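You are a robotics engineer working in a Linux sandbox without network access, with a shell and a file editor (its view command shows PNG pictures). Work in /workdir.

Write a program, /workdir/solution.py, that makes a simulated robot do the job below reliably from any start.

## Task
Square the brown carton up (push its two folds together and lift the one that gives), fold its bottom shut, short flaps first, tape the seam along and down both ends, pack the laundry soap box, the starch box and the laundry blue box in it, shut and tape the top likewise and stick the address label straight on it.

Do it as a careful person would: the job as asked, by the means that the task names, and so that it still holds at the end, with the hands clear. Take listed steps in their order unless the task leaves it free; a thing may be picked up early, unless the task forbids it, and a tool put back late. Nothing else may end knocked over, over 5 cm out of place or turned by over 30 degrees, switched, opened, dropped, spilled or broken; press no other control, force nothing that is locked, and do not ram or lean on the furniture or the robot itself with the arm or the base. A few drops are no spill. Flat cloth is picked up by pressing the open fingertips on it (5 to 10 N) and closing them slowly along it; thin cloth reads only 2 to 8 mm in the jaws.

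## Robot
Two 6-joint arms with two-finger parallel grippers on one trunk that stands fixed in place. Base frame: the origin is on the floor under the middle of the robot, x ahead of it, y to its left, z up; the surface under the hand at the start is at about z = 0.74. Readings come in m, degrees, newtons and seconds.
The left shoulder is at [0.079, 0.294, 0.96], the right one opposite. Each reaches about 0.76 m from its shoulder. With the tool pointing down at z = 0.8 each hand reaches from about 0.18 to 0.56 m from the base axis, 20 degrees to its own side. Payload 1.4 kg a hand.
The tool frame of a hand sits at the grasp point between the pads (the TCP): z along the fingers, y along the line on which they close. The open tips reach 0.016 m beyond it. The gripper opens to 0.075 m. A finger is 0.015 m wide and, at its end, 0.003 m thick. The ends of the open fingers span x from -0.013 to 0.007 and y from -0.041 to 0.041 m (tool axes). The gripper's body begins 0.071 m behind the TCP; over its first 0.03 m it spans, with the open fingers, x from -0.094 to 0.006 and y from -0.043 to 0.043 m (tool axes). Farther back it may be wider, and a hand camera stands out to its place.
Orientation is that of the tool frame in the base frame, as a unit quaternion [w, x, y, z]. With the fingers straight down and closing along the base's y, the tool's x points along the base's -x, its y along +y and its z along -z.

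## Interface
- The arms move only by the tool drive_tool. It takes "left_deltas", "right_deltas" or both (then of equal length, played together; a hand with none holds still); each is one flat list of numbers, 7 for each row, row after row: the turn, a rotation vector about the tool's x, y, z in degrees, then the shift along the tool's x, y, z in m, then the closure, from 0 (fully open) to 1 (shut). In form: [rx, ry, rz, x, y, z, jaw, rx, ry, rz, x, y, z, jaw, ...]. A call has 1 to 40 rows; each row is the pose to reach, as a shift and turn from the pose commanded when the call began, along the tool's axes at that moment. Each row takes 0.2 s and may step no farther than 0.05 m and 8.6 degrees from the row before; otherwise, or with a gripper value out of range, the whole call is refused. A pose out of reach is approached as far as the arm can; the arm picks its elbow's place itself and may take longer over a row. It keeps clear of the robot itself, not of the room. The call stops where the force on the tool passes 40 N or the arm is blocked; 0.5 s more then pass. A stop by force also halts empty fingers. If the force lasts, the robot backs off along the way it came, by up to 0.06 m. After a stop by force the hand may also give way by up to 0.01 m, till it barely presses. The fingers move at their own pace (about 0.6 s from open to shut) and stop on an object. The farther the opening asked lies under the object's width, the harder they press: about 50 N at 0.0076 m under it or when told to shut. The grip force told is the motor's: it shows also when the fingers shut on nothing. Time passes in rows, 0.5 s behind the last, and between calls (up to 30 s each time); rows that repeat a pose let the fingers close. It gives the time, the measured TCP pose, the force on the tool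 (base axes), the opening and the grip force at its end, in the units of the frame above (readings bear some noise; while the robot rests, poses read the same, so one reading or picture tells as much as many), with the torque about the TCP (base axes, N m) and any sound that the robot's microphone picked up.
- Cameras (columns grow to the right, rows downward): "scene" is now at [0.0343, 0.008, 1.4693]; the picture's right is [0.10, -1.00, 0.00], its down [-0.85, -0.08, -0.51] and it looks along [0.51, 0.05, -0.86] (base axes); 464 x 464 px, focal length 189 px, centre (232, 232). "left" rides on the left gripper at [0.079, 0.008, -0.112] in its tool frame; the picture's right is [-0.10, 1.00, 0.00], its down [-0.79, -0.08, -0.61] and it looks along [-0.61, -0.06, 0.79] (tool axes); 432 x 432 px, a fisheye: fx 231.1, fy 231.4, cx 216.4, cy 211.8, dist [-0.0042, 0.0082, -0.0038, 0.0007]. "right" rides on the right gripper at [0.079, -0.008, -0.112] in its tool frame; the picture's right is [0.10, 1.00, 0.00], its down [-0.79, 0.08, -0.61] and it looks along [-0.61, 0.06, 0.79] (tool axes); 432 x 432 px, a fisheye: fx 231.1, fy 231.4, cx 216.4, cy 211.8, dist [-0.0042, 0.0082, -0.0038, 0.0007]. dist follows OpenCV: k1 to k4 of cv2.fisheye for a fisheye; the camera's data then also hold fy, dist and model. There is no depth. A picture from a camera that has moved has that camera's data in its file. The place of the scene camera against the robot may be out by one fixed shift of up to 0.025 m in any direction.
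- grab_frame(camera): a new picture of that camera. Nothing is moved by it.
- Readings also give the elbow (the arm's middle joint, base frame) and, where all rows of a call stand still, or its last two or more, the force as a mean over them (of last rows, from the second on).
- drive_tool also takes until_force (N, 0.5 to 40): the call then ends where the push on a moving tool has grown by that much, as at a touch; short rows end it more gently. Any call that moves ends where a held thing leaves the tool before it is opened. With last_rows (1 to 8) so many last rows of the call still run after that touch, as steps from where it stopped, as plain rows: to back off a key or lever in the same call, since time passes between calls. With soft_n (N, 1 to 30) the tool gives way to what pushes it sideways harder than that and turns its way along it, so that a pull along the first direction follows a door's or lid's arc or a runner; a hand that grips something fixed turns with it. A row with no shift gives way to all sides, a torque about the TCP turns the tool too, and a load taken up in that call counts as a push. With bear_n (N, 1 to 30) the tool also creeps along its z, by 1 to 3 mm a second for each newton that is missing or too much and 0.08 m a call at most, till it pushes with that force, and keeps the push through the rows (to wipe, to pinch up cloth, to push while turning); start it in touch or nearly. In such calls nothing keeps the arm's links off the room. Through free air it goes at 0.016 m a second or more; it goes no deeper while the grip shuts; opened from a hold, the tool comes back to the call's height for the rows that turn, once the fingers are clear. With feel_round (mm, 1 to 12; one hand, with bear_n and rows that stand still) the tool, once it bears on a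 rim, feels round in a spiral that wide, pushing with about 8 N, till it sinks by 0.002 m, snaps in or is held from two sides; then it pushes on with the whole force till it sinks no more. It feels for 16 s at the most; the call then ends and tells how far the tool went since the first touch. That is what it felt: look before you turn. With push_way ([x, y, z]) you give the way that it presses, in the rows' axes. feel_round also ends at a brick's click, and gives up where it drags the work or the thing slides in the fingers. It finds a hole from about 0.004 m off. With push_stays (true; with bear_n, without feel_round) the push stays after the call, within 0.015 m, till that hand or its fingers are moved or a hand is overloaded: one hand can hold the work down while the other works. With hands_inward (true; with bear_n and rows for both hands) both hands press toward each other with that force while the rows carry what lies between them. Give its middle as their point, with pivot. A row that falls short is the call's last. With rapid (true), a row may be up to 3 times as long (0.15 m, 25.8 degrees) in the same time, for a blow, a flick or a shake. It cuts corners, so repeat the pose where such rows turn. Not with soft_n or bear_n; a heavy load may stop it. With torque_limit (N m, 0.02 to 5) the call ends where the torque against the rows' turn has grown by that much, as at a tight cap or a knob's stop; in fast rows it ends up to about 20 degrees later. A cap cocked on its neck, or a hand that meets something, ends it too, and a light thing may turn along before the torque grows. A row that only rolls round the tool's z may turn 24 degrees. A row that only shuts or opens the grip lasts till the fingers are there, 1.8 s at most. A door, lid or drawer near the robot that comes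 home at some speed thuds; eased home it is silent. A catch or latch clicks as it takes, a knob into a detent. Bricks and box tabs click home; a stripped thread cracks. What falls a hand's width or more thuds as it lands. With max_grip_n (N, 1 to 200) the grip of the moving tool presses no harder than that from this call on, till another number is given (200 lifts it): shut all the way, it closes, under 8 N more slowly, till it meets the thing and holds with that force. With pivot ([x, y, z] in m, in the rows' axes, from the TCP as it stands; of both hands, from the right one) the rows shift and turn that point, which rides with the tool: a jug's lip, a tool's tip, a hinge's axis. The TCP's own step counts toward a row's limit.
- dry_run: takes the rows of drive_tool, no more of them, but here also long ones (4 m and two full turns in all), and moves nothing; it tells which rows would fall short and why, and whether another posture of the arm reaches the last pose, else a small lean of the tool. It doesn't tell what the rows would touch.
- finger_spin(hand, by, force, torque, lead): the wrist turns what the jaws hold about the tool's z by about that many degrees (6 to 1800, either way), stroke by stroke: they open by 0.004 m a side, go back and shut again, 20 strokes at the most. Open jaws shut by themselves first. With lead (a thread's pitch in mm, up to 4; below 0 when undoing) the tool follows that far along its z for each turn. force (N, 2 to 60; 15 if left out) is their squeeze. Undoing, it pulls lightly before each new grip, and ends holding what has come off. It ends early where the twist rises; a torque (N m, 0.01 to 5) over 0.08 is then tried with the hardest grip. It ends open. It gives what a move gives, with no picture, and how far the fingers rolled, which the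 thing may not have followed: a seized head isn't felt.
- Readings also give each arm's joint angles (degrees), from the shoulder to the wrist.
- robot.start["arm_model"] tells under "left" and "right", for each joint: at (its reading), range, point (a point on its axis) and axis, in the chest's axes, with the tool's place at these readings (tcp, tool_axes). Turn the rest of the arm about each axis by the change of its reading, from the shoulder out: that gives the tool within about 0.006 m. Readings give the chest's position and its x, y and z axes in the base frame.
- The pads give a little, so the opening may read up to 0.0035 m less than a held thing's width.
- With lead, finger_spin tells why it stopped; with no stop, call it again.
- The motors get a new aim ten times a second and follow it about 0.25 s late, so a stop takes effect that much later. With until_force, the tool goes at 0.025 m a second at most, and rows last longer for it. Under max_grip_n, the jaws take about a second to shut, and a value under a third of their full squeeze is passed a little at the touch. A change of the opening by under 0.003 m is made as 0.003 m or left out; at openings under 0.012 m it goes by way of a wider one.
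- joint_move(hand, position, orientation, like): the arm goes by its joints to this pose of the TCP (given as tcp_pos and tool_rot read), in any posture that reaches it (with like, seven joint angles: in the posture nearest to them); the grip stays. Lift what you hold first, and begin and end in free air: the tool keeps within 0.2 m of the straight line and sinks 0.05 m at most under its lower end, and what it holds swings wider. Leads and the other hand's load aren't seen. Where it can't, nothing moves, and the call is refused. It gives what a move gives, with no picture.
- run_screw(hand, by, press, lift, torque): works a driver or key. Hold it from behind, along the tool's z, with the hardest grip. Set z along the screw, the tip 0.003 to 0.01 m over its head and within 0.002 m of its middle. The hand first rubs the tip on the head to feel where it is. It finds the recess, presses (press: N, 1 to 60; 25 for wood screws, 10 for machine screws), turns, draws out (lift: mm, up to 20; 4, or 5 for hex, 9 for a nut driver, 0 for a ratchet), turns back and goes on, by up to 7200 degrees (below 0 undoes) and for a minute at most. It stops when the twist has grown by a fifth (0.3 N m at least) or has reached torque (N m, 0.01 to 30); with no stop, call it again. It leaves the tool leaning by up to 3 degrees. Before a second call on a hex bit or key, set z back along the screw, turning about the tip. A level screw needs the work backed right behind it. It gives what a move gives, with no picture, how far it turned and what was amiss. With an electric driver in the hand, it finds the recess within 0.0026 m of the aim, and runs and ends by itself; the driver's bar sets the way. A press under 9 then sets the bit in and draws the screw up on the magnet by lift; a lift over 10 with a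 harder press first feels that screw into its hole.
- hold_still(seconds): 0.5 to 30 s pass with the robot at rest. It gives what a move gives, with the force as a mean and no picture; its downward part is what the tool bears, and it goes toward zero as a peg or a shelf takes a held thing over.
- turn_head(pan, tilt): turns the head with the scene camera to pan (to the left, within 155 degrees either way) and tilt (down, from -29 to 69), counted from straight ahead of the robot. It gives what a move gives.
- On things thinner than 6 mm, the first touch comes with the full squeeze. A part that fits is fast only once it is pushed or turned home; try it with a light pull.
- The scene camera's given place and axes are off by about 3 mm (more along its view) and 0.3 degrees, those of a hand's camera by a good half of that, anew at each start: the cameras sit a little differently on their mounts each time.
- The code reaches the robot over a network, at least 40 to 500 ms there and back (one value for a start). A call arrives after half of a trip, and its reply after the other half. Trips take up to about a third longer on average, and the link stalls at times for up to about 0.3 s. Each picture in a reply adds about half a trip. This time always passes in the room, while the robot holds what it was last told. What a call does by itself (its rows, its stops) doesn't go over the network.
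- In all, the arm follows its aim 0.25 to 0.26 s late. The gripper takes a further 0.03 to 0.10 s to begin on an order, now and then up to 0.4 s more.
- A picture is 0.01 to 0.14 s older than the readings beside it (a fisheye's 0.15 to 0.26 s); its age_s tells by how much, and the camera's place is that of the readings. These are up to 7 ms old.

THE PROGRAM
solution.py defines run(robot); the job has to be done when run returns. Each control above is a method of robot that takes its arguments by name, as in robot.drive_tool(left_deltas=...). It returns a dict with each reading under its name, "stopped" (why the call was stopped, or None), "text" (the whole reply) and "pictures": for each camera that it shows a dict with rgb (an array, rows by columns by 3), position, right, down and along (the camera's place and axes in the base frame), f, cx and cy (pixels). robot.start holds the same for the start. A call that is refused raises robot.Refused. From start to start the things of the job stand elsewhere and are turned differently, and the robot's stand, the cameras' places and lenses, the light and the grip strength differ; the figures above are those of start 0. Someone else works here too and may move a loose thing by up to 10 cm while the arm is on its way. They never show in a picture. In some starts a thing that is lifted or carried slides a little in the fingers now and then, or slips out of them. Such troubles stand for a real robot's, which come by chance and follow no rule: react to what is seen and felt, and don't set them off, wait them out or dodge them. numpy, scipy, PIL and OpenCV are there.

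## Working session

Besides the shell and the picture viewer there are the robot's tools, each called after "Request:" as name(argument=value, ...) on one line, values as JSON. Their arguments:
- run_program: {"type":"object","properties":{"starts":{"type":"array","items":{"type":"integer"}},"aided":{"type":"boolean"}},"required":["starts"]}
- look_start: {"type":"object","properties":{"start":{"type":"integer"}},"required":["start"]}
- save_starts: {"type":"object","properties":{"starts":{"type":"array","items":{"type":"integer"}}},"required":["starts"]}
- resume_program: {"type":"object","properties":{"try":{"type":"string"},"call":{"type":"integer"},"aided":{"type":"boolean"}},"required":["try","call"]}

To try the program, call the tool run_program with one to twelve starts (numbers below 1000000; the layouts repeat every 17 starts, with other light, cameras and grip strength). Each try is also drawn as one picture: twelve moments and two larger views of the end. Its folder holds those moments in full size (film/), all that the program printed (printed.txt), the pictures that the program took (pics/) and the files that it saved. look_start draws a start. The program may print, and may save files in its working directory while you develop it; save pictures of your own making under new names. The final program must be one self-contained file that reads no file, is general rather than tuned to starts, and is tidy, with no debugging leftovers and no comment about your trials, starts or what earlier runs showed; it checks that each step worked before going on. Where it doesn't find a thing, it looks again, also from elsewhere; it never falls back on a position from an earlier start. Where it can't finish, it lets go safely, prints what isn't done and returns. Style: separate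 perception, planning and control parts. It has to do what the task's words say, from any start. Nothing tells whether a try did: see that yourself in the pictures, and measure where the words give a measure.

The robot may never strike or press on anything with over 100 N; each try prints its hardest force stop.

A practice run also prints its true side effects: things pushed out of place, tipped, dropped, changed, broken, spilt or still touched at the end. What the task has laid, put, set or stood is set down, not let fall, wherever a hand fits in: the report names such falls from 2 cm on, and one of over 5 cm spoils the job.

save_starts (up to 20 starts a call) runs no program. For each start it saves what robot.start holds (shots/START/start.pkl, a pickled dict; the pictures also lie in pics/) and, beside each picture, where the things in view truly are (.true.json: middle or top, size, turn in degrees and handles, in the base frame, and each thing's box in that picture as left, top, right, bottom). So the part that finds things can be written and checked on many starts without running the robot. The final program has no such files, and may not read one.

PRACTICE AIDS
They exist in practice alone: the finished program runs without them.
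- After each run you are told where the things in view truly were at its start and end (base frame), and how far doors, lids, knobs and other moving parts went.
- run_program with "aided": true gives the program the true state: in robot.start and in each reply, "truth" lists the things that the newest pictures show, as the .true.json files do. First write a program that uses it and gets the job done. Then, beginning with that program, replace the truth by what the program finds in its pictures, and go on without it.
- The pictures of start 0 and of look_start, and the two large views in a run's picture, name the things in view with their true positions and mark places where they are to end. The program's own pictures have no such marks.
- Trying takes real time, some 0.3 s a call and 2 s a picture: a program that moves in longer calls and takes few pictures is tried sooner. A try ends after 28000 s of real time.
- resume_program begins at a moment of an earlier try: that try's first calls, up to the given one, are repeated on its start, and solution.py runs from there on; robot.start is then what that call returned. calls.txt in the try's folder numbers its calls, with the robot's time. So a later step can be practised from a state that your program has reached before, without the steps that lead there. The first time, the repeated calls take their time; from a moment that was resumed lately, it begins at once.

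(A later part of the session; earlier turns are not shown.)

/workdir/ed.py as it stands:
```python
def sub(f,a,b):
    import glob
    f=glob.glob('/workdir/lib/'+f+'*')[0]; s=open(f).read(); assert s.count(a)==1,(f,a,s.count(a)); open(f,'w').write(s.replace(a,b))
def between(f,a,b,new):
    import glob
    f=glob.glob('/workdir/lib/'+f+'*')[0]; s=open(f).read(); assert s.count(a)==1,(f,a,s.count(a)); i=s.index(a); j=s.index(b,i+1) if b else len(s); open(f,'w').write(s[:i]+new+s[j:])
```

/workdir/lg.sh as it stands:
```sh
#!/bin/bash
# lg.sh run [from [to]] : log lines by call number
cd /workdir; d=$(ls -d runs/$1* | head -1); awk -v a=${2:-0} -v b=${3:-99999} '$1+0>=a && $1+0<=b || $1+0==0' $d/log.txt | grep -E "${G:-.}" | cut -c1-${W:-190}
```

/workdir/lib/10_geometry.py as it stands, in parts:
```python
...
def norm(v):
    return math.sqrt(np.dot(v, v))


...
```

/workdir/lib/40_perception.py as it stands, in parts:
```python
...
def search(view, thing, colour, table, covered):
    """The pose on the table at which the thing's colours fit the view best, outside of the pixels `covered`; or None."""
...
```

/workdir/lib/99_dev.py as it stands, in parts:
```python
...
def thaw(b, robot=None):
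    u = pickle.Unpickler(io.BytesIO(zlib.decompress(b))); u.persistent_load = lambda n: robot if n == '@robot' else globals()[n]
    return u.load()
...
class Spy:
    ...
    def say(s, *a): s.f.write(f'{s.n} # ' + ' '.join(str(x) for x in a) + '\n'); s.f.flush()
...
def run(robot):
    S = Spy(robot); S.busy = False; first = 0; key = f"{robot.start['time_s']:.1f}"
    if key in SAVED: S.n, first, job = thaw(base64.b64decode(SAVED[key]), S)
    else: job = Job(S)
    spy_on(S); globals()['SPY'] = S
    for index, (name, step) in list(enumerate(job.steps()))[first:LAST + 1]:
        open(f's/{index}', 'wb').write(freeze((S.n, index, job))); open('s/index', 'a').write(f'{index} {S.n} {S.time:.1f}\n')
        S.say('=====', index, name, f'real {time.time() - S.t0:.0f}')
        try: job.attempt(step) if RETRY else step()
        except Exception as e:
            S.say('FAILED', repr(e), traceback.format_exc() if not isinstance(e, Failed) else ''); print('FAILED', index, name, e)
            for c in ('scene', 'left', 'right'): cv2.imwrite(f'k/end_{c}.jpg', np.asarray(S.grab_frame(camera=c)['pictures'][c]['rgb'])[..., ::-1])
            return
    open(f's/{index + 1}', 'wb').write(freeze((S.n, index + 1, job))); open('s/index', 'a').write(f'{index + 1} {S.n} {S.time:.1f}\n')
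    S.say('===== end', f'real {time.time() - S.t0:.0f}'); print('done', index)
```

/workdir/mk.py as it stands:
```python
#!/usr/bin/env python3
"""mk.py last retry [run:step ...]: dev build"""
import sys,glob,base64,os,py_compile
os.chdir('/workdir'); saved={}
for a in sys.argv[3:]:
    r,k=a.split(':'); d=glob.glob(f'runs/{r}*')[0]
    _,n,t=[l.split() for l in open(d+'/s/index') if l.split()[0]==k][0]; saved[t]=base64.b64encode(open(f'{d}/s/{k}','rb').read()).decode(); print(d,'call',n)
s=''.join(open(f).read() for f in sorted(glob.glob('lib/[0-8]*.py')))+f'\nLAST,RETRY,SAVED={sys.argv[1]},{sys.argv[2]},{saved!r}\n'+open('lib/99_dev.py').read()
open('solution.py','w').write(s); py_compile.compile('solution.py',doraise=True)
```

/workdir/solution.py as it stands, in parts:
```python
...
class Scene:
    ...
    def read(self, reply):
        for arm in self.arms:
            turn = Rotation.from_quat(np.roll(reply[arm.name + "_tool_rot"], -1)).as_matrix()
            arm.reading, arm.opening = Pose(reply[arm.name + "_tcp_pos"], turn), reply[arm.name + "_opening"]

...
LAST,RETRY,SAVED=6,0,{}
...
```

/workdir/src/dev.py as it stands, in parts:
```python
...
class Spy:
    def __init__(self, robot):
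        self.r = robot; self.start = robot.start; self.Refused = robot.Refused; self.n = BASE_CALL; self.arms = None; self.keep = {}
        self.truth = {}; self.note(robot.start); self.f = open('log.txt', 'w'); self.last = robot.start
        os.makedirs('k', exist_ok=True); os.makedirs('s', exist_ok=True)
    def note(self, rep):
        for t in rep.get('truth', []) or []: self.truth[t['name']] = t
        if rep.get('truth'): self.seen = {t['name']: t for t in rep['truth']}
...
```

```bash
cd /workdir && ./lg.sh 061_start14 14 30; echo; cat runs/062*/log.txt | head; cat runs/063_start14/calls.txt | tail -8; python3 - <<'E'
import re
s=open('solution.py').read()
m=re.search(r'LAST,RETRY,SAVED=(.*)',s).group(1)
print(m[:40], re.findall(r"'(\d+\.\d)'",m))
E
cat lib/40_perception.py
```

```text
0 # ===== 0 find the things real 0
14 t22 drive R5 R[0.408 -0.621 0.819 F -3 4 -4 o21.8] sq2 B0,0,-0,0 T0,0,-0,0 @0.337 -0.164 0.742 y-75 t0
15 look right leaflet 26/0.93 gun 79/0.68 [14 -7 -1] carton 69/0.89 [13 -6 -0] feeder 51/0.70 soap 24/0.72 [12 -7 -0] A 2 0 -0 0 -0 0 0 0 0 (0.2s)
16 t24 drive R4 R[0.405 -0.620 0.783 F 0 0 -2 o21.8] sq2 B0,0,-0,0 T0,0,-0,0 @0.337 -0.164 0.742 y-75 t0
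17 t25 drive R4 R[0.401 -0.620 0.767 F -2 2 6 o21.8] sq2 B0,0,-0,0 T0,0,-0,0 @0.337 -0.164 0.742 y-75 t0
18 t26 drive R1 max_grip_n=200 R[0.403 -0.619 0.765 F -1 1 0 o46.8] sq2 B0,0,-0,0 T0,0,-0,0 @0.337 -0.164 0.742 y-75 t0
19 t28 drive R4 R[0.388 -0.628 0.831 F -1 -0 -1 o46.8] sq2 B0,0,-0,0 T0,0,-0,0 @0.337 -0.164 0.742 y-75 t0
20 look right leaflet 15/0.68 gun 150/0.75 [15 -9 -0] carton 72/0.85 [14 -6 -0] feeder 61/0.68 soap 23/0.63 [13 -7 -0] starch 22/0.52 [16 -7 0] A 2 0 -0 0 0 0 -0 0 0 (0.2s)
20 # ===== 2 square the carton up real 43
20 # plan_squaring left c2.2 fore=0 turn=0 lean=20 high_lean=35 right c0.0 fore=15 turn=0 lean=10 high_lean=35 (0s)
21 t35 drive L27 L[0.317 -0.053 0.807 F 1 -1 1 o0.0] sq2 B0,0,-0,0 T0,0,-0,0 @0.337 -0.164 0.742 y-75 t0
22 look left leaflet 47/0.85 gun 18/0.41 [13 -8 0] carton 115/0.92 [13 -7 -1] soap 36/0.83 [13 -4 -0] starch 131/0.80 [14 -5 0] A 2 -0 -0 0 -0 0 0 0 0 (0.2s)
23 t38 drive R13 R[0.400 -0.420 0.809 F 1 -1 0 o0.0] sq2 B0,0,-0,0 T0,0,-0,0 @0.337 -0.164 0.742 y-75 t0
24 look right leaflet 52/0.93 gun 124/0.74 [13 -8 0] carton 89/0.92 [12 -5 -0] feeder 83/0.70 soap 13/0.48 [13 -4 -0] A 2 -0 0 0 -0 0 0 0 0 (0.2s)
25 t40 drive L4 R4 L[0.301 -0.053 0.781 F 0 0 1 o0.0] R[0.398 -0.414 0.777 F -0 -0 3 o0.0] sq2 B0,0,-0,0 T0,0,-0,0 @0.337 -0.164 0.742 y-75 t0
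26 look left leaflet 41/0.91 gun 17/0.28 [14 -8 0] carton 120/0.92 [12 -7 -0] soap 27/0.79 [13 -3 -0] starch 90/0.70 [13 -4 0] A 2 -0 0 0 -0 0 0 -0 -0 (0.1s)
27 look right leaflet 65/0.92 gun 103/0.77 [14 -8 0] carton 81/0.89 [12 -6 -0] feeder 71/0.77 A 2 -0 0 0 -0 -0 0 -0 -0 (0.1s)
28 t42 drive L3 R3 L[0.305 -0.058 0.763 F -1 2 1 o0.0] R[0.397 -0.413 0.761 F -0 0 1 o0.0] sq2 B0,0,-0,0 T0,0,-0,0 @0.337 -0.164 0.742 y-75 t0
29 t43 drive L2 R2 L[0.306 -0.060 0.764 F -2 2 1 o0.0] R[0.395 -0.410 0.761 F 4 -2 -2 o0.0] sq2 B0,0,-0,0 T0,0,-0,0 @0.337 -0.164 0.742 y-75 t0
30 t44 drive L2 R2 L[0.305 -0.060 0.765 F 1 -1 0 o0.0] R[0.396 -0.412 0.762 F 0 1 -1 o0.0] sq2 B0,0,-0,0 T0,0,-0,0 @0.337 -0.164 0.742 y-75 t0

20 # ===== 2 square the carton up real 0
20 # plan_squaring left c2.0 fore=30 turn=0 lean=20 high_lean=35 right c0.0 fore=15 turn=0 lean=10 high_lean=35 (0s)
21 # FAILED TypeError("argument of type 'function' is not iterable") Traceback (most recent call last):
  File "solution.py", line 1921, in run
    try: job.attempt(step) if RETRY else step()
                                         ~~~~^^
  File "solution.py", line 1708, in square
    hands.travel(arm, at[arm](0, 0.015, 0.05)[0], 0)
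    ~~~~~~~~~~~~^^^^^^^^^^^^^^^^^^^^^^^^^^^^^^^^^^^^
  File "solution.py", line 1598, in travel
18 26.2 s drive_tool
19 27.7 s drive_tool
20 27.9 s grab_frame
21 34.6 s drive_tool
22 34.7 s grab_frame
23 35.4 s grab_frame
24 35.6 s grab_frame
25 35.8 s grab_frame
6,0,{'29.2': 'eJzEfQdYVE2WNhIMiChmEROoYI ['29.2', '25.8', '27.9', '27.7']


# ============================================================================
# Perception
# ============================================================================

def ramp(x, low, high):
    return np.clip((x - low) / (high - low), 0, 1)


def colour_shares(rgb):
    """How well each pixel fits each of the colours, judged against the table's green."""
    light = np.log(cv2.GaussianBlur(rgb, (0, 0), 0.7) + 6)
    red, blue, bright = light[..., 0] - light[..., 1], light[..., 2] - light[..., 1], light.max(axis=2)
    table = (red < -0.03) & (red > -0.3) & (blue < -0.1) & (blue > -0.4) & (bright > 4.3)
    usual = [np.median(x[table]) for x in (red, blue, bright)] if table.mean() > 0.02 else (-0.12, -0.21, 5.0)
    red, blue, bright = red - usual[0], blue - usual[1], bright - usual[2]
    grey = ramp(np.hypot(red - 0.15, blue - 0.13), 0.17, 0.1)
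    return np.array([ramp(red - 0.3 * blue, 0.26, 0.35) * ramp(blue + 0.15 * red, 0.03, -0.04),
                     ramp(blue, -0.35, -0.55) * ramp(red, 0.25, 0.4),
                     ramp(red, 0.3, 0.55) * ramp(blue + 0.15 * red, -0.04, 0.04),
                     ramp(red, -0.02, -0.12) * ramp(blue, -0.02, -0.09),
                     ramp(blue - 0.5 * red, 0.15, 0.35) * ramp(blue, 0.12, 0.25),
                     np.maximum(grey * ramp(bright, -0.25, 0.0), ramp(bright, 0.15, 0.3) * ramp(red + blue, 0.03, 0.1) * ramp(red, 0.35, 0.25)),
                     ramp(bright, -0.25, -0.55) * ramp(np.hypot(red - 0.1, blue - 0.2), 0.26, 0.18),
                     ramp(np.abs(red), 0.09, 0.05) * ramp(np.abs(blue), 0.11, 0.06) * ramp(np.abs(bright + 0.1), 0.55, 0.35)], np.float32)


class View:
    """A picture with its camera. `pose` is the camera's place as best known."""

    def __init__(self, picture):
        self.rgb = np.asarray(picture["rgb"], np.float32)
        axes = np.column_stack([picture["right"], picture["down"], picture["along"]])
        self.given = self.pose = Pose(picture["position"], Rotation.from_matrix(axes).as_matrix())
        self.focal = vec(picture["f"], picture.get("fy", picture["f"]))
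        self.centre = vec(picture["cx"], picture["cy"]) - 0.5
        self.dist = np.asarray(picture["dist"], float) if picture.get("model") == "fisheye" else None
        self.shares = colour_shares(self.rgb)
        self.size = vec(*self.rgb.shape[1::-1])

    def _bent(self, angle):
        return angle * (1 + sum(k * angle ** (2 * i + 2) for i, k in enumerate(self.dist)))

    def project(self, points):
        q = (points - self.pose.p) @ self.pose.R
        if self.dist is None:
            return q[..., :2] / np.maximum(q[..., 2:], 1e-3) * self.focal + self.centre
        radius = np.maximum(np.linalg.norm(q[..., :2], axis=-1, keepdims=True), 1e-9)
        return q[..., :2] / radius * self._bent(np.arctan2(radius, q[..., 2:])) * self.focal + self.centre

    def rays(self, pixels):
        q = (pixels - self.centre) / self.focal
        radius = np.maximum(np.linalg.norm(q, axis=-1, keepdims=True), 1e-9)
        angle = np.arctan(radius) if self.dist is None else 2 * radius - self._bent(radius)
        return np.concatenate([q / radius * np.sin(angle), np.cos(angle)], axis=-1) @ self.pose.R.T

    def on_level(self, pixels, z):
        rays = self.rays(pixels)
        return self.pose.p + rays * (z - self.pose.p[2]) / np.minimum(rays[..., 2:], -0.05)

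    def shows(self, pixels):
        inside = np.all((pixels > 4) & (pixels < self.size - 5), axis=-1)
        return inside & (self.dist is None or np.linalg.norm(pixels - self.centre, axis=-1) < 0.53 * self.size[0])

    def hidden(self, points, balls):
        """Which points lie behind the balls."""
        sight, to_ball = points - self.pose.p, balls[:, :3] - self.pose.p
        ahead = np.linalg.norm(to_ball, axis=1) > balls[:, 3] + 0.045
        along = np.clip(sight @ to_ball.T / (sight ** 2).sum(axis=1, keepdims=True), 0, 1)
        miss = along ** 2 * (sight ** 2).sum(axis=1, keepdims=True) - 2 * along * (sight @ to_ball.T) + (to_ball ** 2).sum(axis=1)
        return np.any((miss < (balls[:, 3] + 0.003) ** 2) & ahead, axis=1)


def sample(image, pixels):
    flat = pixels.reshape(len(pixels), -1, 2).astype(np.float32)
    values = cv2.remap(image, flat[..., 0], flat[..., 1], cv2.INTER_LINEAR, borderMode=cv2.BORDER_REPLICATE)
    return values.reshape(pixels.shape[:-1] + image.shape[2:])


EDGES = np.array([(a, b) for a in CORNERS for b in CORNERS if (b - a).sum() == 2 and (b >= a).all()])


class Outline:
    """Points on the edges of the things that a view should show, with the normals toward their outside."""

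    def __init__(self, view, things, balls):
        owned = [(index, block) for index, thing in enumerate(things) for block in thing.blocks()]
        solids = Solids([block for _, block in owned])
        lengths = solids.half @ (EDGES[:, 1] - EDGES[:, 0]).T
        pitch = 5 * np.maximum(np.linalg.norm(solids.p - view.pose.p, axis=1), 0.2) / view.focal[0]
        counts = np.where(lengths > 0.007, np.ceil(lengths / pitch[:, None]), 0).astype(int).ravel()
        edge = np.repeat(np.arange(len(counts)), counts)
        place = (np.arange(len(edge)) - np.repeat(np.cumsum(counts) - counts, counts) + 0.5) / counts[edge]
        start, stop = EDGES[edge % len(EDGES)].transpose(1, 0, 2)
        block, local = edge // len(EDGES), start + place[:, None] * (stop - start)
        points = self.world(solids, block, local)
        pixels = view.project(points)
        tangent = view.project(self.world(solids, block, local + 0.001 * (stop - start) / lengths.ravel()[edge, None])) - pixels
        depth = np.linalg.norm(points - view.pose.p, axis=1)
        stretch = np.linalg.norm(tangent, axis=1)
        normal = tangent[:, ::-1] * (1, -1) / (stretch[:, None] + 1e-9)
        keep = view.shows(pixels) & (stretch * depth > 0.0003 * view.focal[0])
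        keep[keep] = ~view.hidden(points[keep], balls)
        edge, block, local, pixels, normal, depth = (x[keep] for x in (edge, block, local, pixels, normal, depth))

        def beside(offset):
            first, distance, face = solids.cast(view.pose.p, view.rays(pixels + offset * normal))
            return np.r_[[b.colour for b in solids.blocks], -1][first], distance, face, first

        near = [beside(-0.03), beside(0.03)]
        flip = (near[1][1] < near[0][1] - 0.002) | ((near[1][3] == block) & (near[0][3] != block))
        normal[flip] *= -1
        inner, outer, far_inner, far_outer = beside(-0.03), beside(0.03), beside(-2.0), beside(2.0)
        border = inner[0] != outer[0]
        step = outer[1] > inner[1] + 0.006
        crease = np.abs((inner[2] * outer[2]).sum(axis=1)) < 0.8
        narrow = (far_outer[0] != outer[0]) | (far_inner[0] != inner[0])
        keep = (inner[3] == block) & (np.abs(inner[1] - depth) < 0.002) & (border | ((step | crease) & ~narrow))
        self.things, self.owner = things, np.array([index for index, _ in owned])[block[keep]]
        self.block, self.local, self.pixels, self.normal = block[keep], local[keep], pixels[keep], normal[keep]
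        self.colour, self.border = inner[0][keep], border[keep]
        self.noise = np.hypot(0.5, 0.0008 * view.focal[0] / depth[keep])
        self.weight = np.bincount(edge[keep], minlength=1)[edge[keep]] ** -0.6 * np.where(self.border, 1.0, 0.5)

    @staticmethod
    def world(solids, block, local):
        return solids.p[block] + np.einsum("nij,nj->ni", solids.R[block], local * solids.half[block])

    def points(self, blocks):
        return self.world(Solids([block for group in blocks for block in group]), self.block, self.local)

    def candidates(self, view, reach, count=5):
        """Offsets along the normals at which the picture has fitting edges, and how well they fit."""
        offsets = np.arange(-reach - 3.0, reach + 3.1)
        line = self.pixels[:, None] + offsets[:, None] * self.normal[:, None]
        tangent = (self.normal[:, ::-1] * (1, -1))[:, None]
        rgb = sum(sample(view.rgb, line + side * tangent) for side in (-2, -1, 0, 1, 2)) / 5
        share = np.zeros(line.shape[:2])
        for colour in np.unique(self.colour):
            image = view.shares[colour] if colour != BROWN else np.maximum(view.shares[BROWN], 0.35 * view.shares[DARK])
            share[self.colour == colour] = sample(image, line[self.colour == colour])
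        slope = np.linalg.norm(rgb[:, 2:] - rgb[:, :-2], axis=-1)
        before, at, after = slope[:, 1:-3], slope[:, 2:-2], slope[:, 3:-1]
        contrast = ramp(at / (30 + np.linalg.norm(rgb[:, 3:-3], axis=-1)), 0.02, 0.12)
        inside, outside = np.maximum(share[:, :-6], share[:, 1:-5]), np.minimum(share[:, 6:], share[:, 5:-1])
        other = np.where(self.border[:, None], 1.03 - outside, 0.03 + np.maximum(share[:, 6:], share[:, 5:-1]))
        quality = ((at > before) & (at >= after)) * contrast * (0.02 + inside) * other
        where = offsets[3:-3] + 0.5 * (after - before) / np.maximum(2 * at - before - after, 1e-6) * (quality > 0)
        best = np.argsort(-quality * np.exp(-0.5 * (where / reach) ** 2), axis=1)[:, :count]
        return np.take_along_axis(where, best, 1), np.take_along_axis(quality, best, 1)


def match_edges(outline, where, quality, slopes, start, tries):
    """The likeliest unit-normal z for which the outline, shifted by slopes @ (z - start), lies on the candidates.

    Returns z, how surely each point is matched, and the score.
    """
    spread = np.linalg.norm(slopes, axis=1)
    z = np.vstack([start, np.random.default_rng(0).normal(size=(20 * (tries - 1), len(start)))])
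    for blur in (0.5, 0.3, 0.18, 0.1, 0.05, 0.02, 0.0, 0.0, 0.0)[0 if tries > 1 else 4:]:
        width = np.hypot(outline.noise, blur * spread)
        miss = where - ((z - start) @ slopes.T)[..., None]
        likely = quality * np.exp(-0.5 * (miss / (1.3 * width[:, None])) ** 2)
        total = likely.sum(axis=2) + 0.08
        score = np.log(total / 0.08) @ outline.weight - 0.5 * (z ** 2).sum(axis=1)
        best = np.union1d([0], np.argsort(-score)[:tries - 1])
        z, likely, total, score = z[best], likely[best], total[best], score[best]
        trust = likely * (outline.weight / width ** 2 / total)[..., None]
        pull = (trust * (where + (slopes @ start)[:, None])).sum(axis=2) @ slopes
        stiffness = (slopes.T * trust.sum(axis=2)[:, None]) @ slopes + np.eye(len(start))
        z = np.linalg.solve(stiffness, pull[..., None])[..., 0]
    best = np.argmax(score)
    return z[best], 1 - 0.08 / total[best], stiffness[best]


class Mount:
    """How the scene camera truly stands against its data."""

    SPREAD = vec(0.013, 0.013, 0.013, 0.4, 0.4, 0.4)

    def __init__(self):
        self.values = np.zeros(6)

    def set(self, values):
        self.values = values

    def true(self, given):
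        return Pose(given.p + self.values[:3], from_rotvec(self.values[3:]) @ given.R)


class Belief:
    """One Kalman filter over the errors of the cameras and arms and the places of all things."""

    def __init__(self, unknowns):
        self.unknowns = unknowns
        stops = np.cumsum([len(unknown.values) for unknown in unknowns])
        self.slots = [np.arange(stop - len(unknown.values), stop) for unknown, stop in zip(unknowns, stops)]
        self.cov = np.zeros((stops[-1], stops[-1]))

    def slots_of(self, unknown):
        return self.slots[self.unknowns.index(unknown)]

    def loosen(self, unknown, spread, first=0):
        slots = self.slots_of(unknown)[first:first + len(spread)]
        self.cov[slots, slots] += np.square(spread)

    def renew(self, unknown, spread, first=0):
        slots = self.slots_of(unknown)[first:first + len(spread)]
        self.cov[slots], self.cov[:, slots] = 0, 0
        self.loosen(unknown, spread, first)

    def spread(self, unknown):
        return np.sqrt(np.diag(self.cov)[self.slots_of(unknown)])

    def snapshot(self):
        return self._values(), self.cov.copy()

    def restore(self, snapshot):
        self._set(snapshot[0].copy())
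        self.cov = snapshot[1].copy()

    def _values(self):
        return np.concatenate([unknown.values for unknown in self.unknowns])

    def _set(self, values):
        for unknown, slots in zip(self.unknowns, self.slots):
            unknown.set(values[slots])

    def _slopes(self, view, outline, carrier, camera):
        """Pixels by which each point of the outline moves along its normal for a unit of each unknown."""
        blocks = [thing.blocks() for thing in outline.things]
        slopes = np.zeros((len(outline.pixels), len(self.cov)))
        for unknown, slots in zip(self.unknowns, self.slots):
            moved = [unknown in (thing, thing.holder) and np.any(outline.owner == index) for index, thing in enumerate(outline.things)]
            values = unknown.values
            for slot in slots[np.diag(self.cov)[slots] > 0] if unknown is carrier or any(moved) else ():
                unknown.set(values + 1e-3 * (step := math.sqrt(self.cov[slot, slot])) * (slots == slot))
                view.pose = camera()
                points = outline.points([thing.blocks() if go else old for thing, go, old in zip(outline.things, moved, blocks)])
                slopes[:, slot] = ((view.project(points) - outline.pixels) * outline.normal).sum(axis=1) / (1e-3 * step)
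            unknown.set(values)
        view.pose = camera()
        return slopes

    def update(self, view, carrier, camera, things, balls):
        """Fits the things' edges to a view. Returns for each thing how much of its border is in view and the share found."""
        prior = self._values()
        power, axes = np.linalg.eigh(self.cov)
        root = axes[:, power > 1e-13] * np.sqrt(power[power > 1e-13])
        z = np.zeros(root.shape[1])
        for attempt in range(5):
            view.pose = camera()
            outline = Outline(view, things, balls())
            if len(outline.pixels) < 8:
                self._set(prior)
                return {thing: (0, 0.0) for thing in things}
            slopes = self._slopes(view, outline, carrier, camera) @ root
            spread = np.percentile(np.linalg.norm(slopes, axis=1), 97)
            tries = 10 if attempt < 2 and spread > 1.5 else 1
            where, quality = outline.candidates(view, int(np.clip(3 * spread if tries > 1 else 0, 6, 70)))
            before, (z, matched, stiffness) = z, match_edges(outline, where, quality, slopes, z, tries)
            self._set(prior + root @ z)
            if np.abs(slopes @ (z - before)).max() < 1.5:
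                break
        self.cov = root @ np.linalg.solve(stiffness, root.T)
        view.pose, view.outline, view.matched = camera(), outline, matched
        borders = [outline.border & (outline.owner == index) for index in range(len(things))]
        return {thing: (int(border.sum()), float(matched[border].sum() / max(border.sum(), 1))) for thing, border in zip(things, borders)}


def find_table(view):
    """The table top as a block, or None."""
    green = cv2.morphologyEx(np.uint8(view.shares[TABLETOP] > 0.5), cv2.MORPH_OPEN, np.ones((5, 5)))
    labels, count = ndimage.label(green)
    sizes = np.bincount(labels.ravel())[1:]
    if count == 0 or sizes.max() < 3000:
        return None
    pixels = np.argwhere(np.isin(labels, 1 + np.flatnonzero(sizes > 0.2 * sizes.max())))[:, ::-1]
    middle, size, yaw = cv2.minAreaRect(np.float32(view.on_level(pixels, TABLE_Z)[:, :2]))
    return Block(Pose((*middle, TABLE_Z - 0.05), rot(Z, yaw)), (size[0] - 0.012, size[1] - 0.012, 0.1), TABLETOP)


def paint(view, blocks):
    """The colour that the blocks give each pixel of a view without a fisheye, or -1."""
    canvas = np.full(view.rgb.shape[:2], -1, np.int16)
    for block in blocks:
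        cv2.fillConvexPoly(canvas, cv2.convexHull(np.int32(view.project(block.corners()) * 16)), block.colour, shift=4)
    return canvas


def search(view, thing, colour, table, covered):
    """The pose on the table at which the thing's colours fit the view best, outside of the pixels `covered`; or None."""
    pixels = np.moveaxis(np.mgrid[:view.rgb.shape[0], :view.rgb.shape[1]][::-1], 0, -1)
    level = np.mean([block.pose.p[2] for block in thing.blocks()])
    on_table = np.all(np.abs(table.pose.inv()(view.on_level(pixels, level))[..., :2]) < table.size[:2] / 2 + 0.03, axis=-1)
    labels, count = ndimage.label(cv2.morphologyEx(np.uint8((view.shares[colour] > 0.5) & on_table & ~covered), cv2.MORPH_CLOSE, np.ones((5, 5))))
    sizes = np.bincount(labels.ravel())[1:]
    evidence = np.pad((view.shares - 0.3 * (1 + view.shares[TABLETOP])) * ~covered, ((0, 0), (20, 20), (20, 20))).astype(np.float32)
    best, best_score, start = None, 0.0, thing.pose
    key = start.inv()(np.mean([block.pose.p for block in thing.blocks() if block.colour == colour], axis=0))
    for blob in np.argsort(-sizes)[:3]:
        seed = view.on_level(pixels[labels == blob + 1].mean(axis=0), start(key)[2])
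        for yaw in np.arange(-thing.symmetry / 2, thing.symmetry / 2, 10):
            pose = tool_at(seed, rot(Z, yaw) @ start.R, key)
            canvas = paint(view, thing.blocks(pose))
            left, top, width, height = cv2.boundingRect(np.uint8(canvas >= 0))
            patch = canvas[top:top + height, left:left + width]
            if width == 0:
                continue
            fit = sum(cv2.matchTemplate(evidence[c, top:top + height + 40, left:left + width + 40], np.float32(patch == c), cv2.TM_CCORR)
                      for c in np.unique(patch[patch >= 0]))
            _, score, _, shift = cv2.minMaxLoc(fit)
            if score > max(best_score, 0.04 * np.sum(patch >= 0)):
                best, best_score = tool_at(view.on_level(view.project(seed) + shift - 20, seed[2]), pose.R, key), score
    return best
```

```bash
cd /workdir && python3 - <<'E'
from ed import *
sub('99',"""key = f"{robot.start['time_s']:.1f}"
    if key in SAVED: S.n, first, job = thaw(base64.b64decode(SAVED[key]), S)""","""st = robot.start
    if SAVED and st['time_s'] > 1:
        off = lambda s: abs(s[3] - st['time_s']) / 1000 + sum(norm(a.reading.p - st[a.name + '_tcp_pos']) for a in s[2].scene.arms)
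        best = min(((*thaw(base64.b64decode(b), S), t) for t, b in SAVED), key=off); S.n, first, job, _ = best; S.say('state off', round(off(best), 4))""")
s=open('mk.py').read()
s=s.replace("saved={}","saved=[]").replace("saved[t]=base64.b64encode(open(f'{d}/s/{k}','rb').read()).decode();","saved.append((float(t),base64.b64encode(open(f'{d}/s/{k}','rb').read()).decode()));")
open('mk.py','w').write(s)
E
./mk.py 6 0 061_start0:2 061_start9:2 061_start12:2 061_start14:2
```

```text
runs/061_start0 call 20
runs/061_start9 call 20
runs/061_start12 call 20
runs/061_start14 call 20
```

Request:
resume_program(try="061_start14", call=20, aided=true)

```text
start 14: the program ran to its end; ended at 50 s after 15 calls; force stops 0; side effects: order carton is still touched; picture: runs/064_start14/film.png
truly, at the start (base frame, m): brown carton middle [0.337, -0.164, 0.742], turned -75.0 degrees; laundry soap box middle [0.468, 0.249, 0.755], turned -4.0 degrees; brown carton inside top [0.296, -0.175, 0.813], turned -75.0 degrees; starch box middle [0.333, 0.058, 0.758], turned 55.0 degrees; laundry blue box middle [0.322, 0.25, 0.757], turned -122.0 degrees; address label middle [0.505, 0.065, 0.815], turned -85.0 degrees; brown carton left wall middle [0.329, -0.135, 0.748], turned to 2.0 degrees (shut 90.0, open 0.0); brown carton left top flap middle [0.406, -0.114, 0.748], turned to 0.0 degrees (shut 90.0, open 0.0); brown carton front top flap middle [0.418, -0.142, 0.742], turned to 0.0 degrees (shut 90.0, open 0.0); brown carton left bottom flap middle [0.252, -0.156, 0.748], turned to 0.0 degrees (shut 90.0, open 0.0); brown carton front bottom flap middle [0.256, -0.186, 0.742], turned to 0.0 degrees (shut 90.0, open 0.0); brown carton back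 wall middle [0.373, -0.299, 0.751], turned to 178.0 degrees (shut 90.0, open 0.0); brown carton back top flap middle [0.454, -0.278, 0.751], turned to 0.0 degrees (shut 90.0, open 0.0); brown carton back bottom flap middle [0.292, -0.321, 0.751], turned to 0.0 degrees (shut 90.0, open 0.0); label feeder middle [0.531, 0.067, 0.777], turned -85.0 degrees; blue tape gun middle [0.438, -0.503, 0.769], turned 5.0 degrees
truly, at the end (base frame, m): brown carton middle [0.336, -0.158, 0.742], turned -76.0 degrees; laundry soap box middle [0.468, 0.249, 0.755], turned -4.0 degrees; brown carton inside top [0.295, -0.168, 0.813], turned -76.0 degrees; starch box middle [0.333, 0.058, 0.758], turned 55.0 degrees; laundry blue box middle [0.322, 0.25, 0.757], turned -122.0 degrees; address label middle [0.505, 0.065, 0.815], turned -85.0 degrees; brown carton right wall middle [0.378, -0.323, 0.744], turned to 2.0 degrees (shut 90.0, open 0.0); brown carton left wall middle [0.329, -0.128, 0.748], turned to 2.0 degrees (shut 90.0, open 0.0); brown carton back wall middle [0.371, -0.293, 0.751], turned to 178.0 degrees (shut 90.0, open 0.0); brown carton right bottom flap middle [0.301, -0.342, 0.744], turned to -0.0 degrees (shut 90.0, open 0.0); brown carton left top flap middle [0.406, -0.109, 0.748], turned to 0.0 degrees (shut 90.0, open 0.0); brown carton left bottom flap middle [0.251, -0.148, 0.748], turned to 0.0 degrees (shut 90.0, open 0.0); brown carton back bottom flap middle [0.29, -0.314, 0.751], turned to 0.0 degrees (shut 90.0, open 0.0); brown carton back top flap middle [0.452, -0.272, 0.751], turned to 0.0 degrees (shut 90.0, open 0.0); brown carton front bottom flap middle [0.255, -0.178, 0.742], turned to 0.0 degrees (shut 90.0, open 0.0); blue tape gun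 middle [0.442, -0.571, 0.769], turned 30.0 degrees
truly, parts that move: brown carton left wall turns from 90 (shut) to 0 (open) degrees: 2 at the start, 2 to 2 on the way, 2 at the end; brown carton left top flap turns from 90 (shut) to 0 (open) degrees: 0 at the start, 0 to 0 on the way, 0 at the end; brown carton front top flap turns from 90 (shut) to 0 (open) degrees: 0 at the start, 0 to 0 on the way, 0 at the end; brown carton left bottom flap turns from 90 (shut) to 0 (open) degrees: 0 at the start, 0 to 0 on the way, 0 at the end; brown carton front bottom flap turns from 90 (shut) to 0 (open) degrees: 0 at the start, 0 to 0 on the way, 0 at the end; brown carton back wall turns from 90 (shut) to 0 (open) degrees: 178 at the start, 178 to 178 on the way, 178 at the end; brown carton back top flap turns from 90 (shut) to 0 (open) degrees: 0 at the start, 0 to 0 on the way, 0 at the end; brown carton back bottom flap turns from 90 (shut) to 0 (open) degrees: 0 at the start, 0 to 0 on the way, 0 at the end
FAILED 2 square the carton up a move was stopped: stopped in row 11 (left hand): the arm was blocked (hand on something outside); the commanded pose is now the measured one
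```

```bash
cd /workdir && W=260 ./lg.sh 064_start14; cat runs/064_start14/lag.txt; grep -n "def square" -A45 exp/common.py | head -120
```

```text
20 # state off 0.0013
20 # ===== 2 square the carton up real 0
20 # plan_squaring left c2.2 fore=0 turn=0 lean=20 high_lean=35 right c0.0 fore=15 turn=0 lean=10 high_lean=35 (0s)
21 t34 drive L27 L[0.318 -0.053 0.807 F 0 -0 2 o0.0] 
22 look left gun 18/0.45 [13 -8 0] carton 117/0.92 [13 -7 -0] starch 131/0.80 [14 -5 0] A 2 0 0 0 0 0 0 0 0
23 t38 drive R13 R[0.400 -0.421 0.810 F -1 -0 1 o0.0] sq2 B0,0,0,0 T0,0,0,0 @0.337 -0.164 0.742 y-75 t0
24 look right gun 129/0.74 [13 -8 0] carton 88/0.92 [12 -5 -0] soap 11/0.49 [13 -4 -0] A 2 0 0 0 0 0 0 0 0
25 t40 drive L4 R4 L[0.301 -0.051 0.780 F -0 1 2 o0.0] R[0.397 -0.414 0.777 F 2 -2 0 o0.0] 
26 look left gun 17/0.30 [14 -8 0] carton 121/0.92 [12 -7 -0] starch 89/0.69 [14 -4 0] A 2 0 0 0 0 0 0 0 0
27 look right gun 102/0.77 [14 -8 0] carton 82/0.92 [12 -6 -0] A 2 0 0 0 0 0 0 0 0
28 t42 drive L2 R2 L[0.306 -0.058 0.767 F -1 2 1 o0.0] R[0.397 -0.410 0.763 F -0 -1 1 o0.0] 
29 t43 drive R2 R[0.398 -0.410 0.764 F -1 -0 -1 o0.0] 
30 t44 drive L2 R2 L[0.304 -0.058 0.759 F -1 7 12 o0.0] R[0.396 -0.408 0.762 F 1 -1 -1 o0.0] 
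30 # touch [-0.002  0.002  0.001]
31 t46 drive L6 R6 L[0.305 -0.060 0.761 F -0 10 12 o0.0] R[0.390 -0.391 0.762 F 0 -6 0 o0.0] @0.335 -0.154 0.742 y-75 t0
32 t49 drive L22 R22 L[0.306 -0.059 0.762 F 1 0 1 o0.0] R[0.391 -0.393 0.772 F -1 -0 1 o0.0] @0.335 -0.155 0.742 y-75 t0 !! stopped in row 11 (left hand): the arm was blocked (hand on something outside); the commanded pose is now the measured one
32 # FAILED Failed('a move was stopped: stopped in row 11 (left hand): the arm was blocked (hand on something outside); the commanded pose is now the measured one') 
21 1.0 44.93 35.64 102.10 24.82 79.51 60.89 -0.03 -0.15 0.17 0.21 0.20 0.22 3.18 6.03 16.81 1.12 6.34 3.73 0.00 0.00 0.00 0.00 0.00 0.00
23 -1.0 -22.12 29.92 106.07 36.97 75.08 -38.63 0.18 0.67 -0.11 -0.11 0.08 0.40 3.20 6.36 16.81 1.13 6.34 3.71 0.00 0.00 0.00 0.00 0.00 0.00
25 1.0 46.29 36.18 109.75 14.70 79.44 62.97 0.05 0.11 0.20 -0.47 -0.02 0.14 0.97 0.67 4.99 -7.22 -0.18 1.34 0.00 0.00 0.00 0.00 0.00 0.00
25 -1.0 -21.38 33.94 108.66 31.09 75.10 -37.40 0.13 0.15 0.49 -0.97 0.16 0.32 0.46 2.42 2.03 -4.48 0.07 0.77 0.00 0.00 0.00 0.00 0.00 0.00
28 1.0 46.30 39.37 107.88 13.26 79.21 62.92 0.23 0.19 0.15 -0.71 0.00 0.11 0.00 0.00 0.00 0.00 0.00 0.00 0.00 0.00 0.00 0.00 0.00 0.00
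28 -1.0 -20.82 34.92 111.13 26.44 75.39 -36.70 0.16 -0.02 0.12 -0.24 0.16 0.52 0.00 0.00 0.00 0.00 0.00 0.00 0.00 0.00 0.00 0.00 0.00 0.00
29 -1.0 -20.66 34.78 111.09 26.59 75.41 -36.55 -0.04 -0.20 -0.09 0.35 -0.07 0.36 0.00 0.00 0.00 0.00 0.00 0.00 0.00 0.00 0.00 0.00 0.00 0.00
30 1.0 46.53 40.49 108.08 12.10 79.24 63.00 0.26 0.76 -0.01 -0.75 0.51 -0.10 0.00 0.00 0.00 0.00 0.00 0.00 0.00 0.19 0.11 0.48 0.55 -0.16
30 -1.0 -20.62 34.81 111.62 26.14 75.39 -36.27 -0.03 0.12 -0.25 0.20 -0.26 0.19 0.00 0.00 0.00 0.00 0.00 0.00 0.00 0.00 0.00 0.00 0.00 0.00
31 1.0 46.59 40.58 107.51 12.45 79.17 62.98 0.44 0.33 -0.06 -7.30 -1.28 1.38 0.24 -0.33 -0.62 -6.19 -1.86 1.47 0.24 -0.14 -0.51 -5.71 -1.31 1.31
31 -1.0 -18.27 33.06 114.78 24.40 75.68 -34.03 0.34 0.07 -0.06 4.56 -4.80 1.74 1.63 -0.97 1.81 3.64 -4.37 2.67 0.50 0.21 0.41 4.18 -4.50 1.50
```

```bash
cd /workdir && for s in 0 9 12 14; do echo == $s; W=250 ./lg.sh 061_start$s 29 50 | grep -v look | grep -v "=====" | cut -c1-330; done; ls src exp old; grep -ln "square" src/* exp/* old/* 2>/dev/null
```

```text
== 0
29 t45 drive L2 L[0.433 0.022 0.768 F 2 -1 -2 o0.0] sq2 B0,0,-0,0 T0,0,-0,0 @0.445 -0.088 0.742 y-88 t0
30 t46 drive L2 L[0.433 0.022 0.771 F 3 -1 -1 o0.0] sq2 B0,0,-0,0 T0,0,-0,0 @0.445 -0.088 0.742 y-88 t0
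31 t48 drive L6 R6 L[0.431 0.011 0.764 F -3 9 2 o0.0] R[0.449 -0.328 0.759 F 3 -8 -0 o0.0] sq2 B0,0,-0,0 T0,0,-0,0 @0.446 -0.087 0.742 y-88 t0
32 t49 drive L4 R4 L[0.431 0.009 0.766 F 0 14 1 o0.0] R[0.449 -0.326 0.763 F 0 -14 -1 o0.0] sq2 B0,0,-0,0 T0,0,-0,0 @0.446 -0.087 0.743 y-88 t1
33 t51 drive L4 R4 L[0.431 0.007 0.767 F 2 17 0 o0.0] R[0.449 -0.323 0.765 F 0 -18 -1 o0.0] sq2 B0,0,-0,0 T0,0,-0,0 @0.446 -0.087 0.744 y-88 t1
34 t52 drive L3 R3 L[0.431 0.006 0.767 F -1 23 0 o0.0] R[0.450 -0.322 0.767 F 1 -22 -1 o0.0] sq5 B0,0,-0,0 T0,0,-0,0 @0.447 -0.087 0.742 y-88 t0
35 t54 drive L3 R3 L[0.431 0.004 0.768 F -3 27 0 o0.0] R[0.449 -0.321 0.768 F 2 -24 0 o0.0] sq6 B0,0,-0,0 T0,0,-0,0 @0.447 -0.087 0.742 y-88 t0
36 t57 drive L14 R14 L[0.434 -0.006 0.764 F -2 10 4 o0.0] R[0.446 -0.309 0.852 F 1 -6 -0 o0.0] sq46 B0,0,-0,0 T0,0,-0,0 @0.448 -0.105 0.742 y-89 t0
37 t59 drive L9 R9 L[0.436 -0.018 0.764 F 2 2 3 o0.0] R[0.448 -0.291 0.879 F 1 -4 2 o0.0] sq58 B0,0,-0,0 T0,0,-0,0 @0.450 -0.119 0.750 y-90 t4 !! stopped in row 7 (left hand): the force on the tool passed its limit at 40 N (the readings are from afte
37 # FAILED Failed('a move was stopped: stopped in row 7 (left hand): the force on the tool passed its limit at 40 N (the readings are from after the stop); the commanded pose is now the measured one') 
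== 9
29 t39 drive R2 R[0.332 -0.294 0.764 F -1 -0 0 o0.0] sq2 B0,0,-0,0 T0,0,-0,0 @0.389 -0.046 0.742 y-104 t0
30 t41 drive L7 R7 L[0.393 0.050 0.761 F -12 17 20 o0.0] R[0.333 -0.284 0.760 F -1 -8 0 o0.0] sq2 B0,0,-0,0 T0,0,-0,0 @0.389 -0.046 0.742 y-104 t0
31 t42 drive L4 R4 L[0.394 0.047 0.763 F -14 24 20 o0.0] R[0.334 -0.283 0.765 F -3 -14 -2 o0.0] sq2 B0,0,-0,0 T0,0,-0,0 @0.389 -0.046 0.742 y-104 t0
32 t44 drive L4 R4 L[0.397 0.050 0.765 F -0 0 4 o6.0] R[0.330 -0.289 0.766 F -1 -2 -1 o0.0] sq2 B0,0,-0,0 T0,0,-0,0 @0.389 -0.046 0.742 y-104 t0 !! stopped in row 4 (left hand): the force on the tool passed its limit at 40 N (the readings are from af
32 # FAILED Failed('a move was stopped: stopped in row 4 (left hand): the force on the tool passed its limit at 40 N (the readings are from after the stop); the commanded pose is now the measured one') 
== 12
29 t45 drive L7 R7 L[0.457 -0.079 0.761 F -3 11 13 o0.0] R[0.465 -0.414 0.762 F -2 -6 0 o0.0] sq2 B0,0,-0,0 T0,0,-0,0 @0.471 -0.176 0.742 y-90 t0
30 t46 drive L5 R5 L[0.457 -0.082 0.762 F -5 20 8 o0.0] R[0.465 -0.411 0.765 F -0 -13 -0 o0.0] sq2 B0,0,-0,0 T0,0,-0,0 @0.471 -0.176 0.743 y-90 t1
31 t48 drive L4 R4 L[0.457 -0.085 0.763 F -4 25 6 o0.0] R[0.464 -0.410 0.766 F -0 -20 -1 o0.0] sq2 B0,0,-0,0 T0,0,-0,0 @0.471 -0.177 0.744 y-90 t1
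32 t49 drive L3 R3 L[0.457 -0.087 0.764 F -3 27 5 o0.0] R[0.465 -0.408 0.770 F -1 -23 2 o0.0] sq6 B0,0,-0,0 T0,0,-0,0 @0.471 -0.177 0.742 y-90 t0
33 t50 drive L3 R3 L[0.457 -0.088 0.765 F -0 28 4 o0.0] R[0.465 -0.407 0.769 F 0 -28 1 o0.0] sq6 B0,0,-0,0 T0,0,-0,0 @0.471 -0.178 0.742 y-90 t0
34 t54 drive L16 R16 L[0.459 -0.078 0.760 F -2 2 5 o0.0] R[0.465 -0.400 0.853 F 0 -3 1 o0.0] sq25 B0,0,-0,0 T0,0,-0,0 @0.471 -0.179 0.754 y-91 t7 !! stopped in row 16 (left hand): the force on the tool passed its limit at 40 N (the readings are from 
34 # FAILED Failed('a move was stopped: stopped in row 16 (left hand): the force on the tool passed its limit at 40 N (the readings are from after the stop); the commanded pose is now the measured one') 
== 14
29 t43 drive L2 R2 L[0.306 -0.060 0.764 F -2 2 1 o0.0] R[0.395 -0.410 0.761 F 4 -2 -2 o0.0] sq2 B0,0,-0,0 T0,0,-0,0 @0.337 -0.164 0.742 y-75 t0
30 t44 drive L2 R2 L[0.305 -0.060 0.765 F 1 -1 0 o0.0] R[0.396 -0.412 0.762 F 0 1 -1 o0.0] sq2 B0,0,-0,0 T0,0,-0,0 @0.337 -0.164 0.742 y-75 t0
31 t47 drive L7 R7 L[0.305 -0.064 0.761 F -3 12 10 o0.0] R[0.389 -0.395 0.763 F -0 -3 -1 o0.0] sq2 B0,0,-0,0 T0,0,-0,0 @0.335 -0.157 0.743 y-75 t1
32 t48 drive L5 R5 L[0.306 -0.065 0.762 F -4 20 9 o0.0] R[0.389 -0.392 0.765 F 2 -11 -0 o0.0] sq2 B0,0,-0,0 T0,0,-0,0 @0.335 -0.157 0.744 y-75 t1
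33 t50 drive L4 R4 L[0.307 -0.067 0.763 F -8 24 7 o0.0] R[0.387 -0.390 0.767 F 5 -18 -1 o0.0] sq2 B0,0,-0,0 T0,0,-0,0 @0.335 -0.157 0.744 y-76 t1
34 t51 drive L3 R3 L[0.306 -0.063 0.762 F 1 0 -0 o0.0] R[0.390 -0.396 0.769 F 0 -1 0 o0.0] sq2 B0,0,-0,-0 T0,0,-0,0 @0.335 -0.158 0.742 y-76 t0 !! stopped in row 3 (left hand): the arm was blocked (hand on something outside); the commanded pose is no
34 # FAILED Failed('a move was stopped: stopped in row 3 (left hand): the arm was blocked (hand on something outside); the commanded pose is now the measured one') 
exp:
common.py
common_old.py
e1.py
e10.py
e11.py
e12.py
e13.py
e14.py
e15.py
e16.py
e17.py
e18.py
e19.py
e2.py
e20.py
e21.py
e22.py
e23.py
e24.py
e25.py
e26.py
e27.py
e28.py
e29.py
e3.py
e30.py
e31.py
e32.py
e33.py
e34.py
e35.py
e36.py
e37.py
e38.py
e39.py
e4.py
e40.py
e41.py
e42.py
e43.py
e44.py
e45.py
e46.py
e5.py
e6.py
e7.py
e8.py
e9.py

old:
chk.py
exp
fake.py
go.sh
kin_fit.py
lib.py
mk.sh
off.py
src
t1.py
t10.py
t11.py
t12.py
t13.py
t14.py
t15.py
t16.py
t17.py
t18.py
t19.py
t2.py
t20.py
t21.py
t22.py
t23.py
t24.py
t25.py
t26.py
t27.py
t28.py
t29.py
t3.py
t4.py
t5.py
t6.py
t7.py
t8.py
t9.py
t_kin.py
up.py
z.py

src:
10_geometry.py
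12_things.py
15_view.py
20_control.py
30_planning.py
dev.py
src/10_geometry.py
src/12_things.py
exp/common.py
exp/common_old.py
exp/e20.py
exp/e21.py
exp/e27.py
old/t2.py
old/t21.py
old/t3.py
old/t6.py
```

```bash
cd /workdir && for r in runs/05[5-9]* runs/060*; do if grep -q "square the carton" $r/log.txt 2>/dev/null; then echo == $r; sed -n '/square the carton/,$p' $r/log.txt | grep -v "look" | cut -c1-170 | sed 's/B0,0,-0,0 T0,0,-0,0//' | sed -n '2p;7,16p'; fi; done 2>/dev/null | head -90; grep -n "square" exp/common.py | head; grep -l blocked runs/*/printed.txt runs/*/log.txt 2>/dev/null
```

```text
52:    C=Carton(Pose(),90.0 if old is None else old.square)
57:            if w[3]=='wall': C.square=180-t['now'] if w[2]=='back' else t['now']
73:    S.say(tag,'c',C.pose.p,'x',C.pose.R[:,0].round(2),'z',C.pose.R[:,2].round(2),'sq',C.square,'B',[C.flaps[BOTTOM,w] for w in range(4)],'T',[C.flaps[TOP,w] for w in range(4)]); return C
81:    D=Carton(pose,C.square); D.flaps=dict(C.flaps); return D
334:    w=least_squares(res,np.zeros(3)).x; return Pose(t['centre'],from_rotvec(w)@G.R)
runs/061_start14/printed.txt
runs/064_start14/printed.txt
runs/027_start0/log.txt
runs/061_start14/log.txt
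runs/064_start14/log.txt
```

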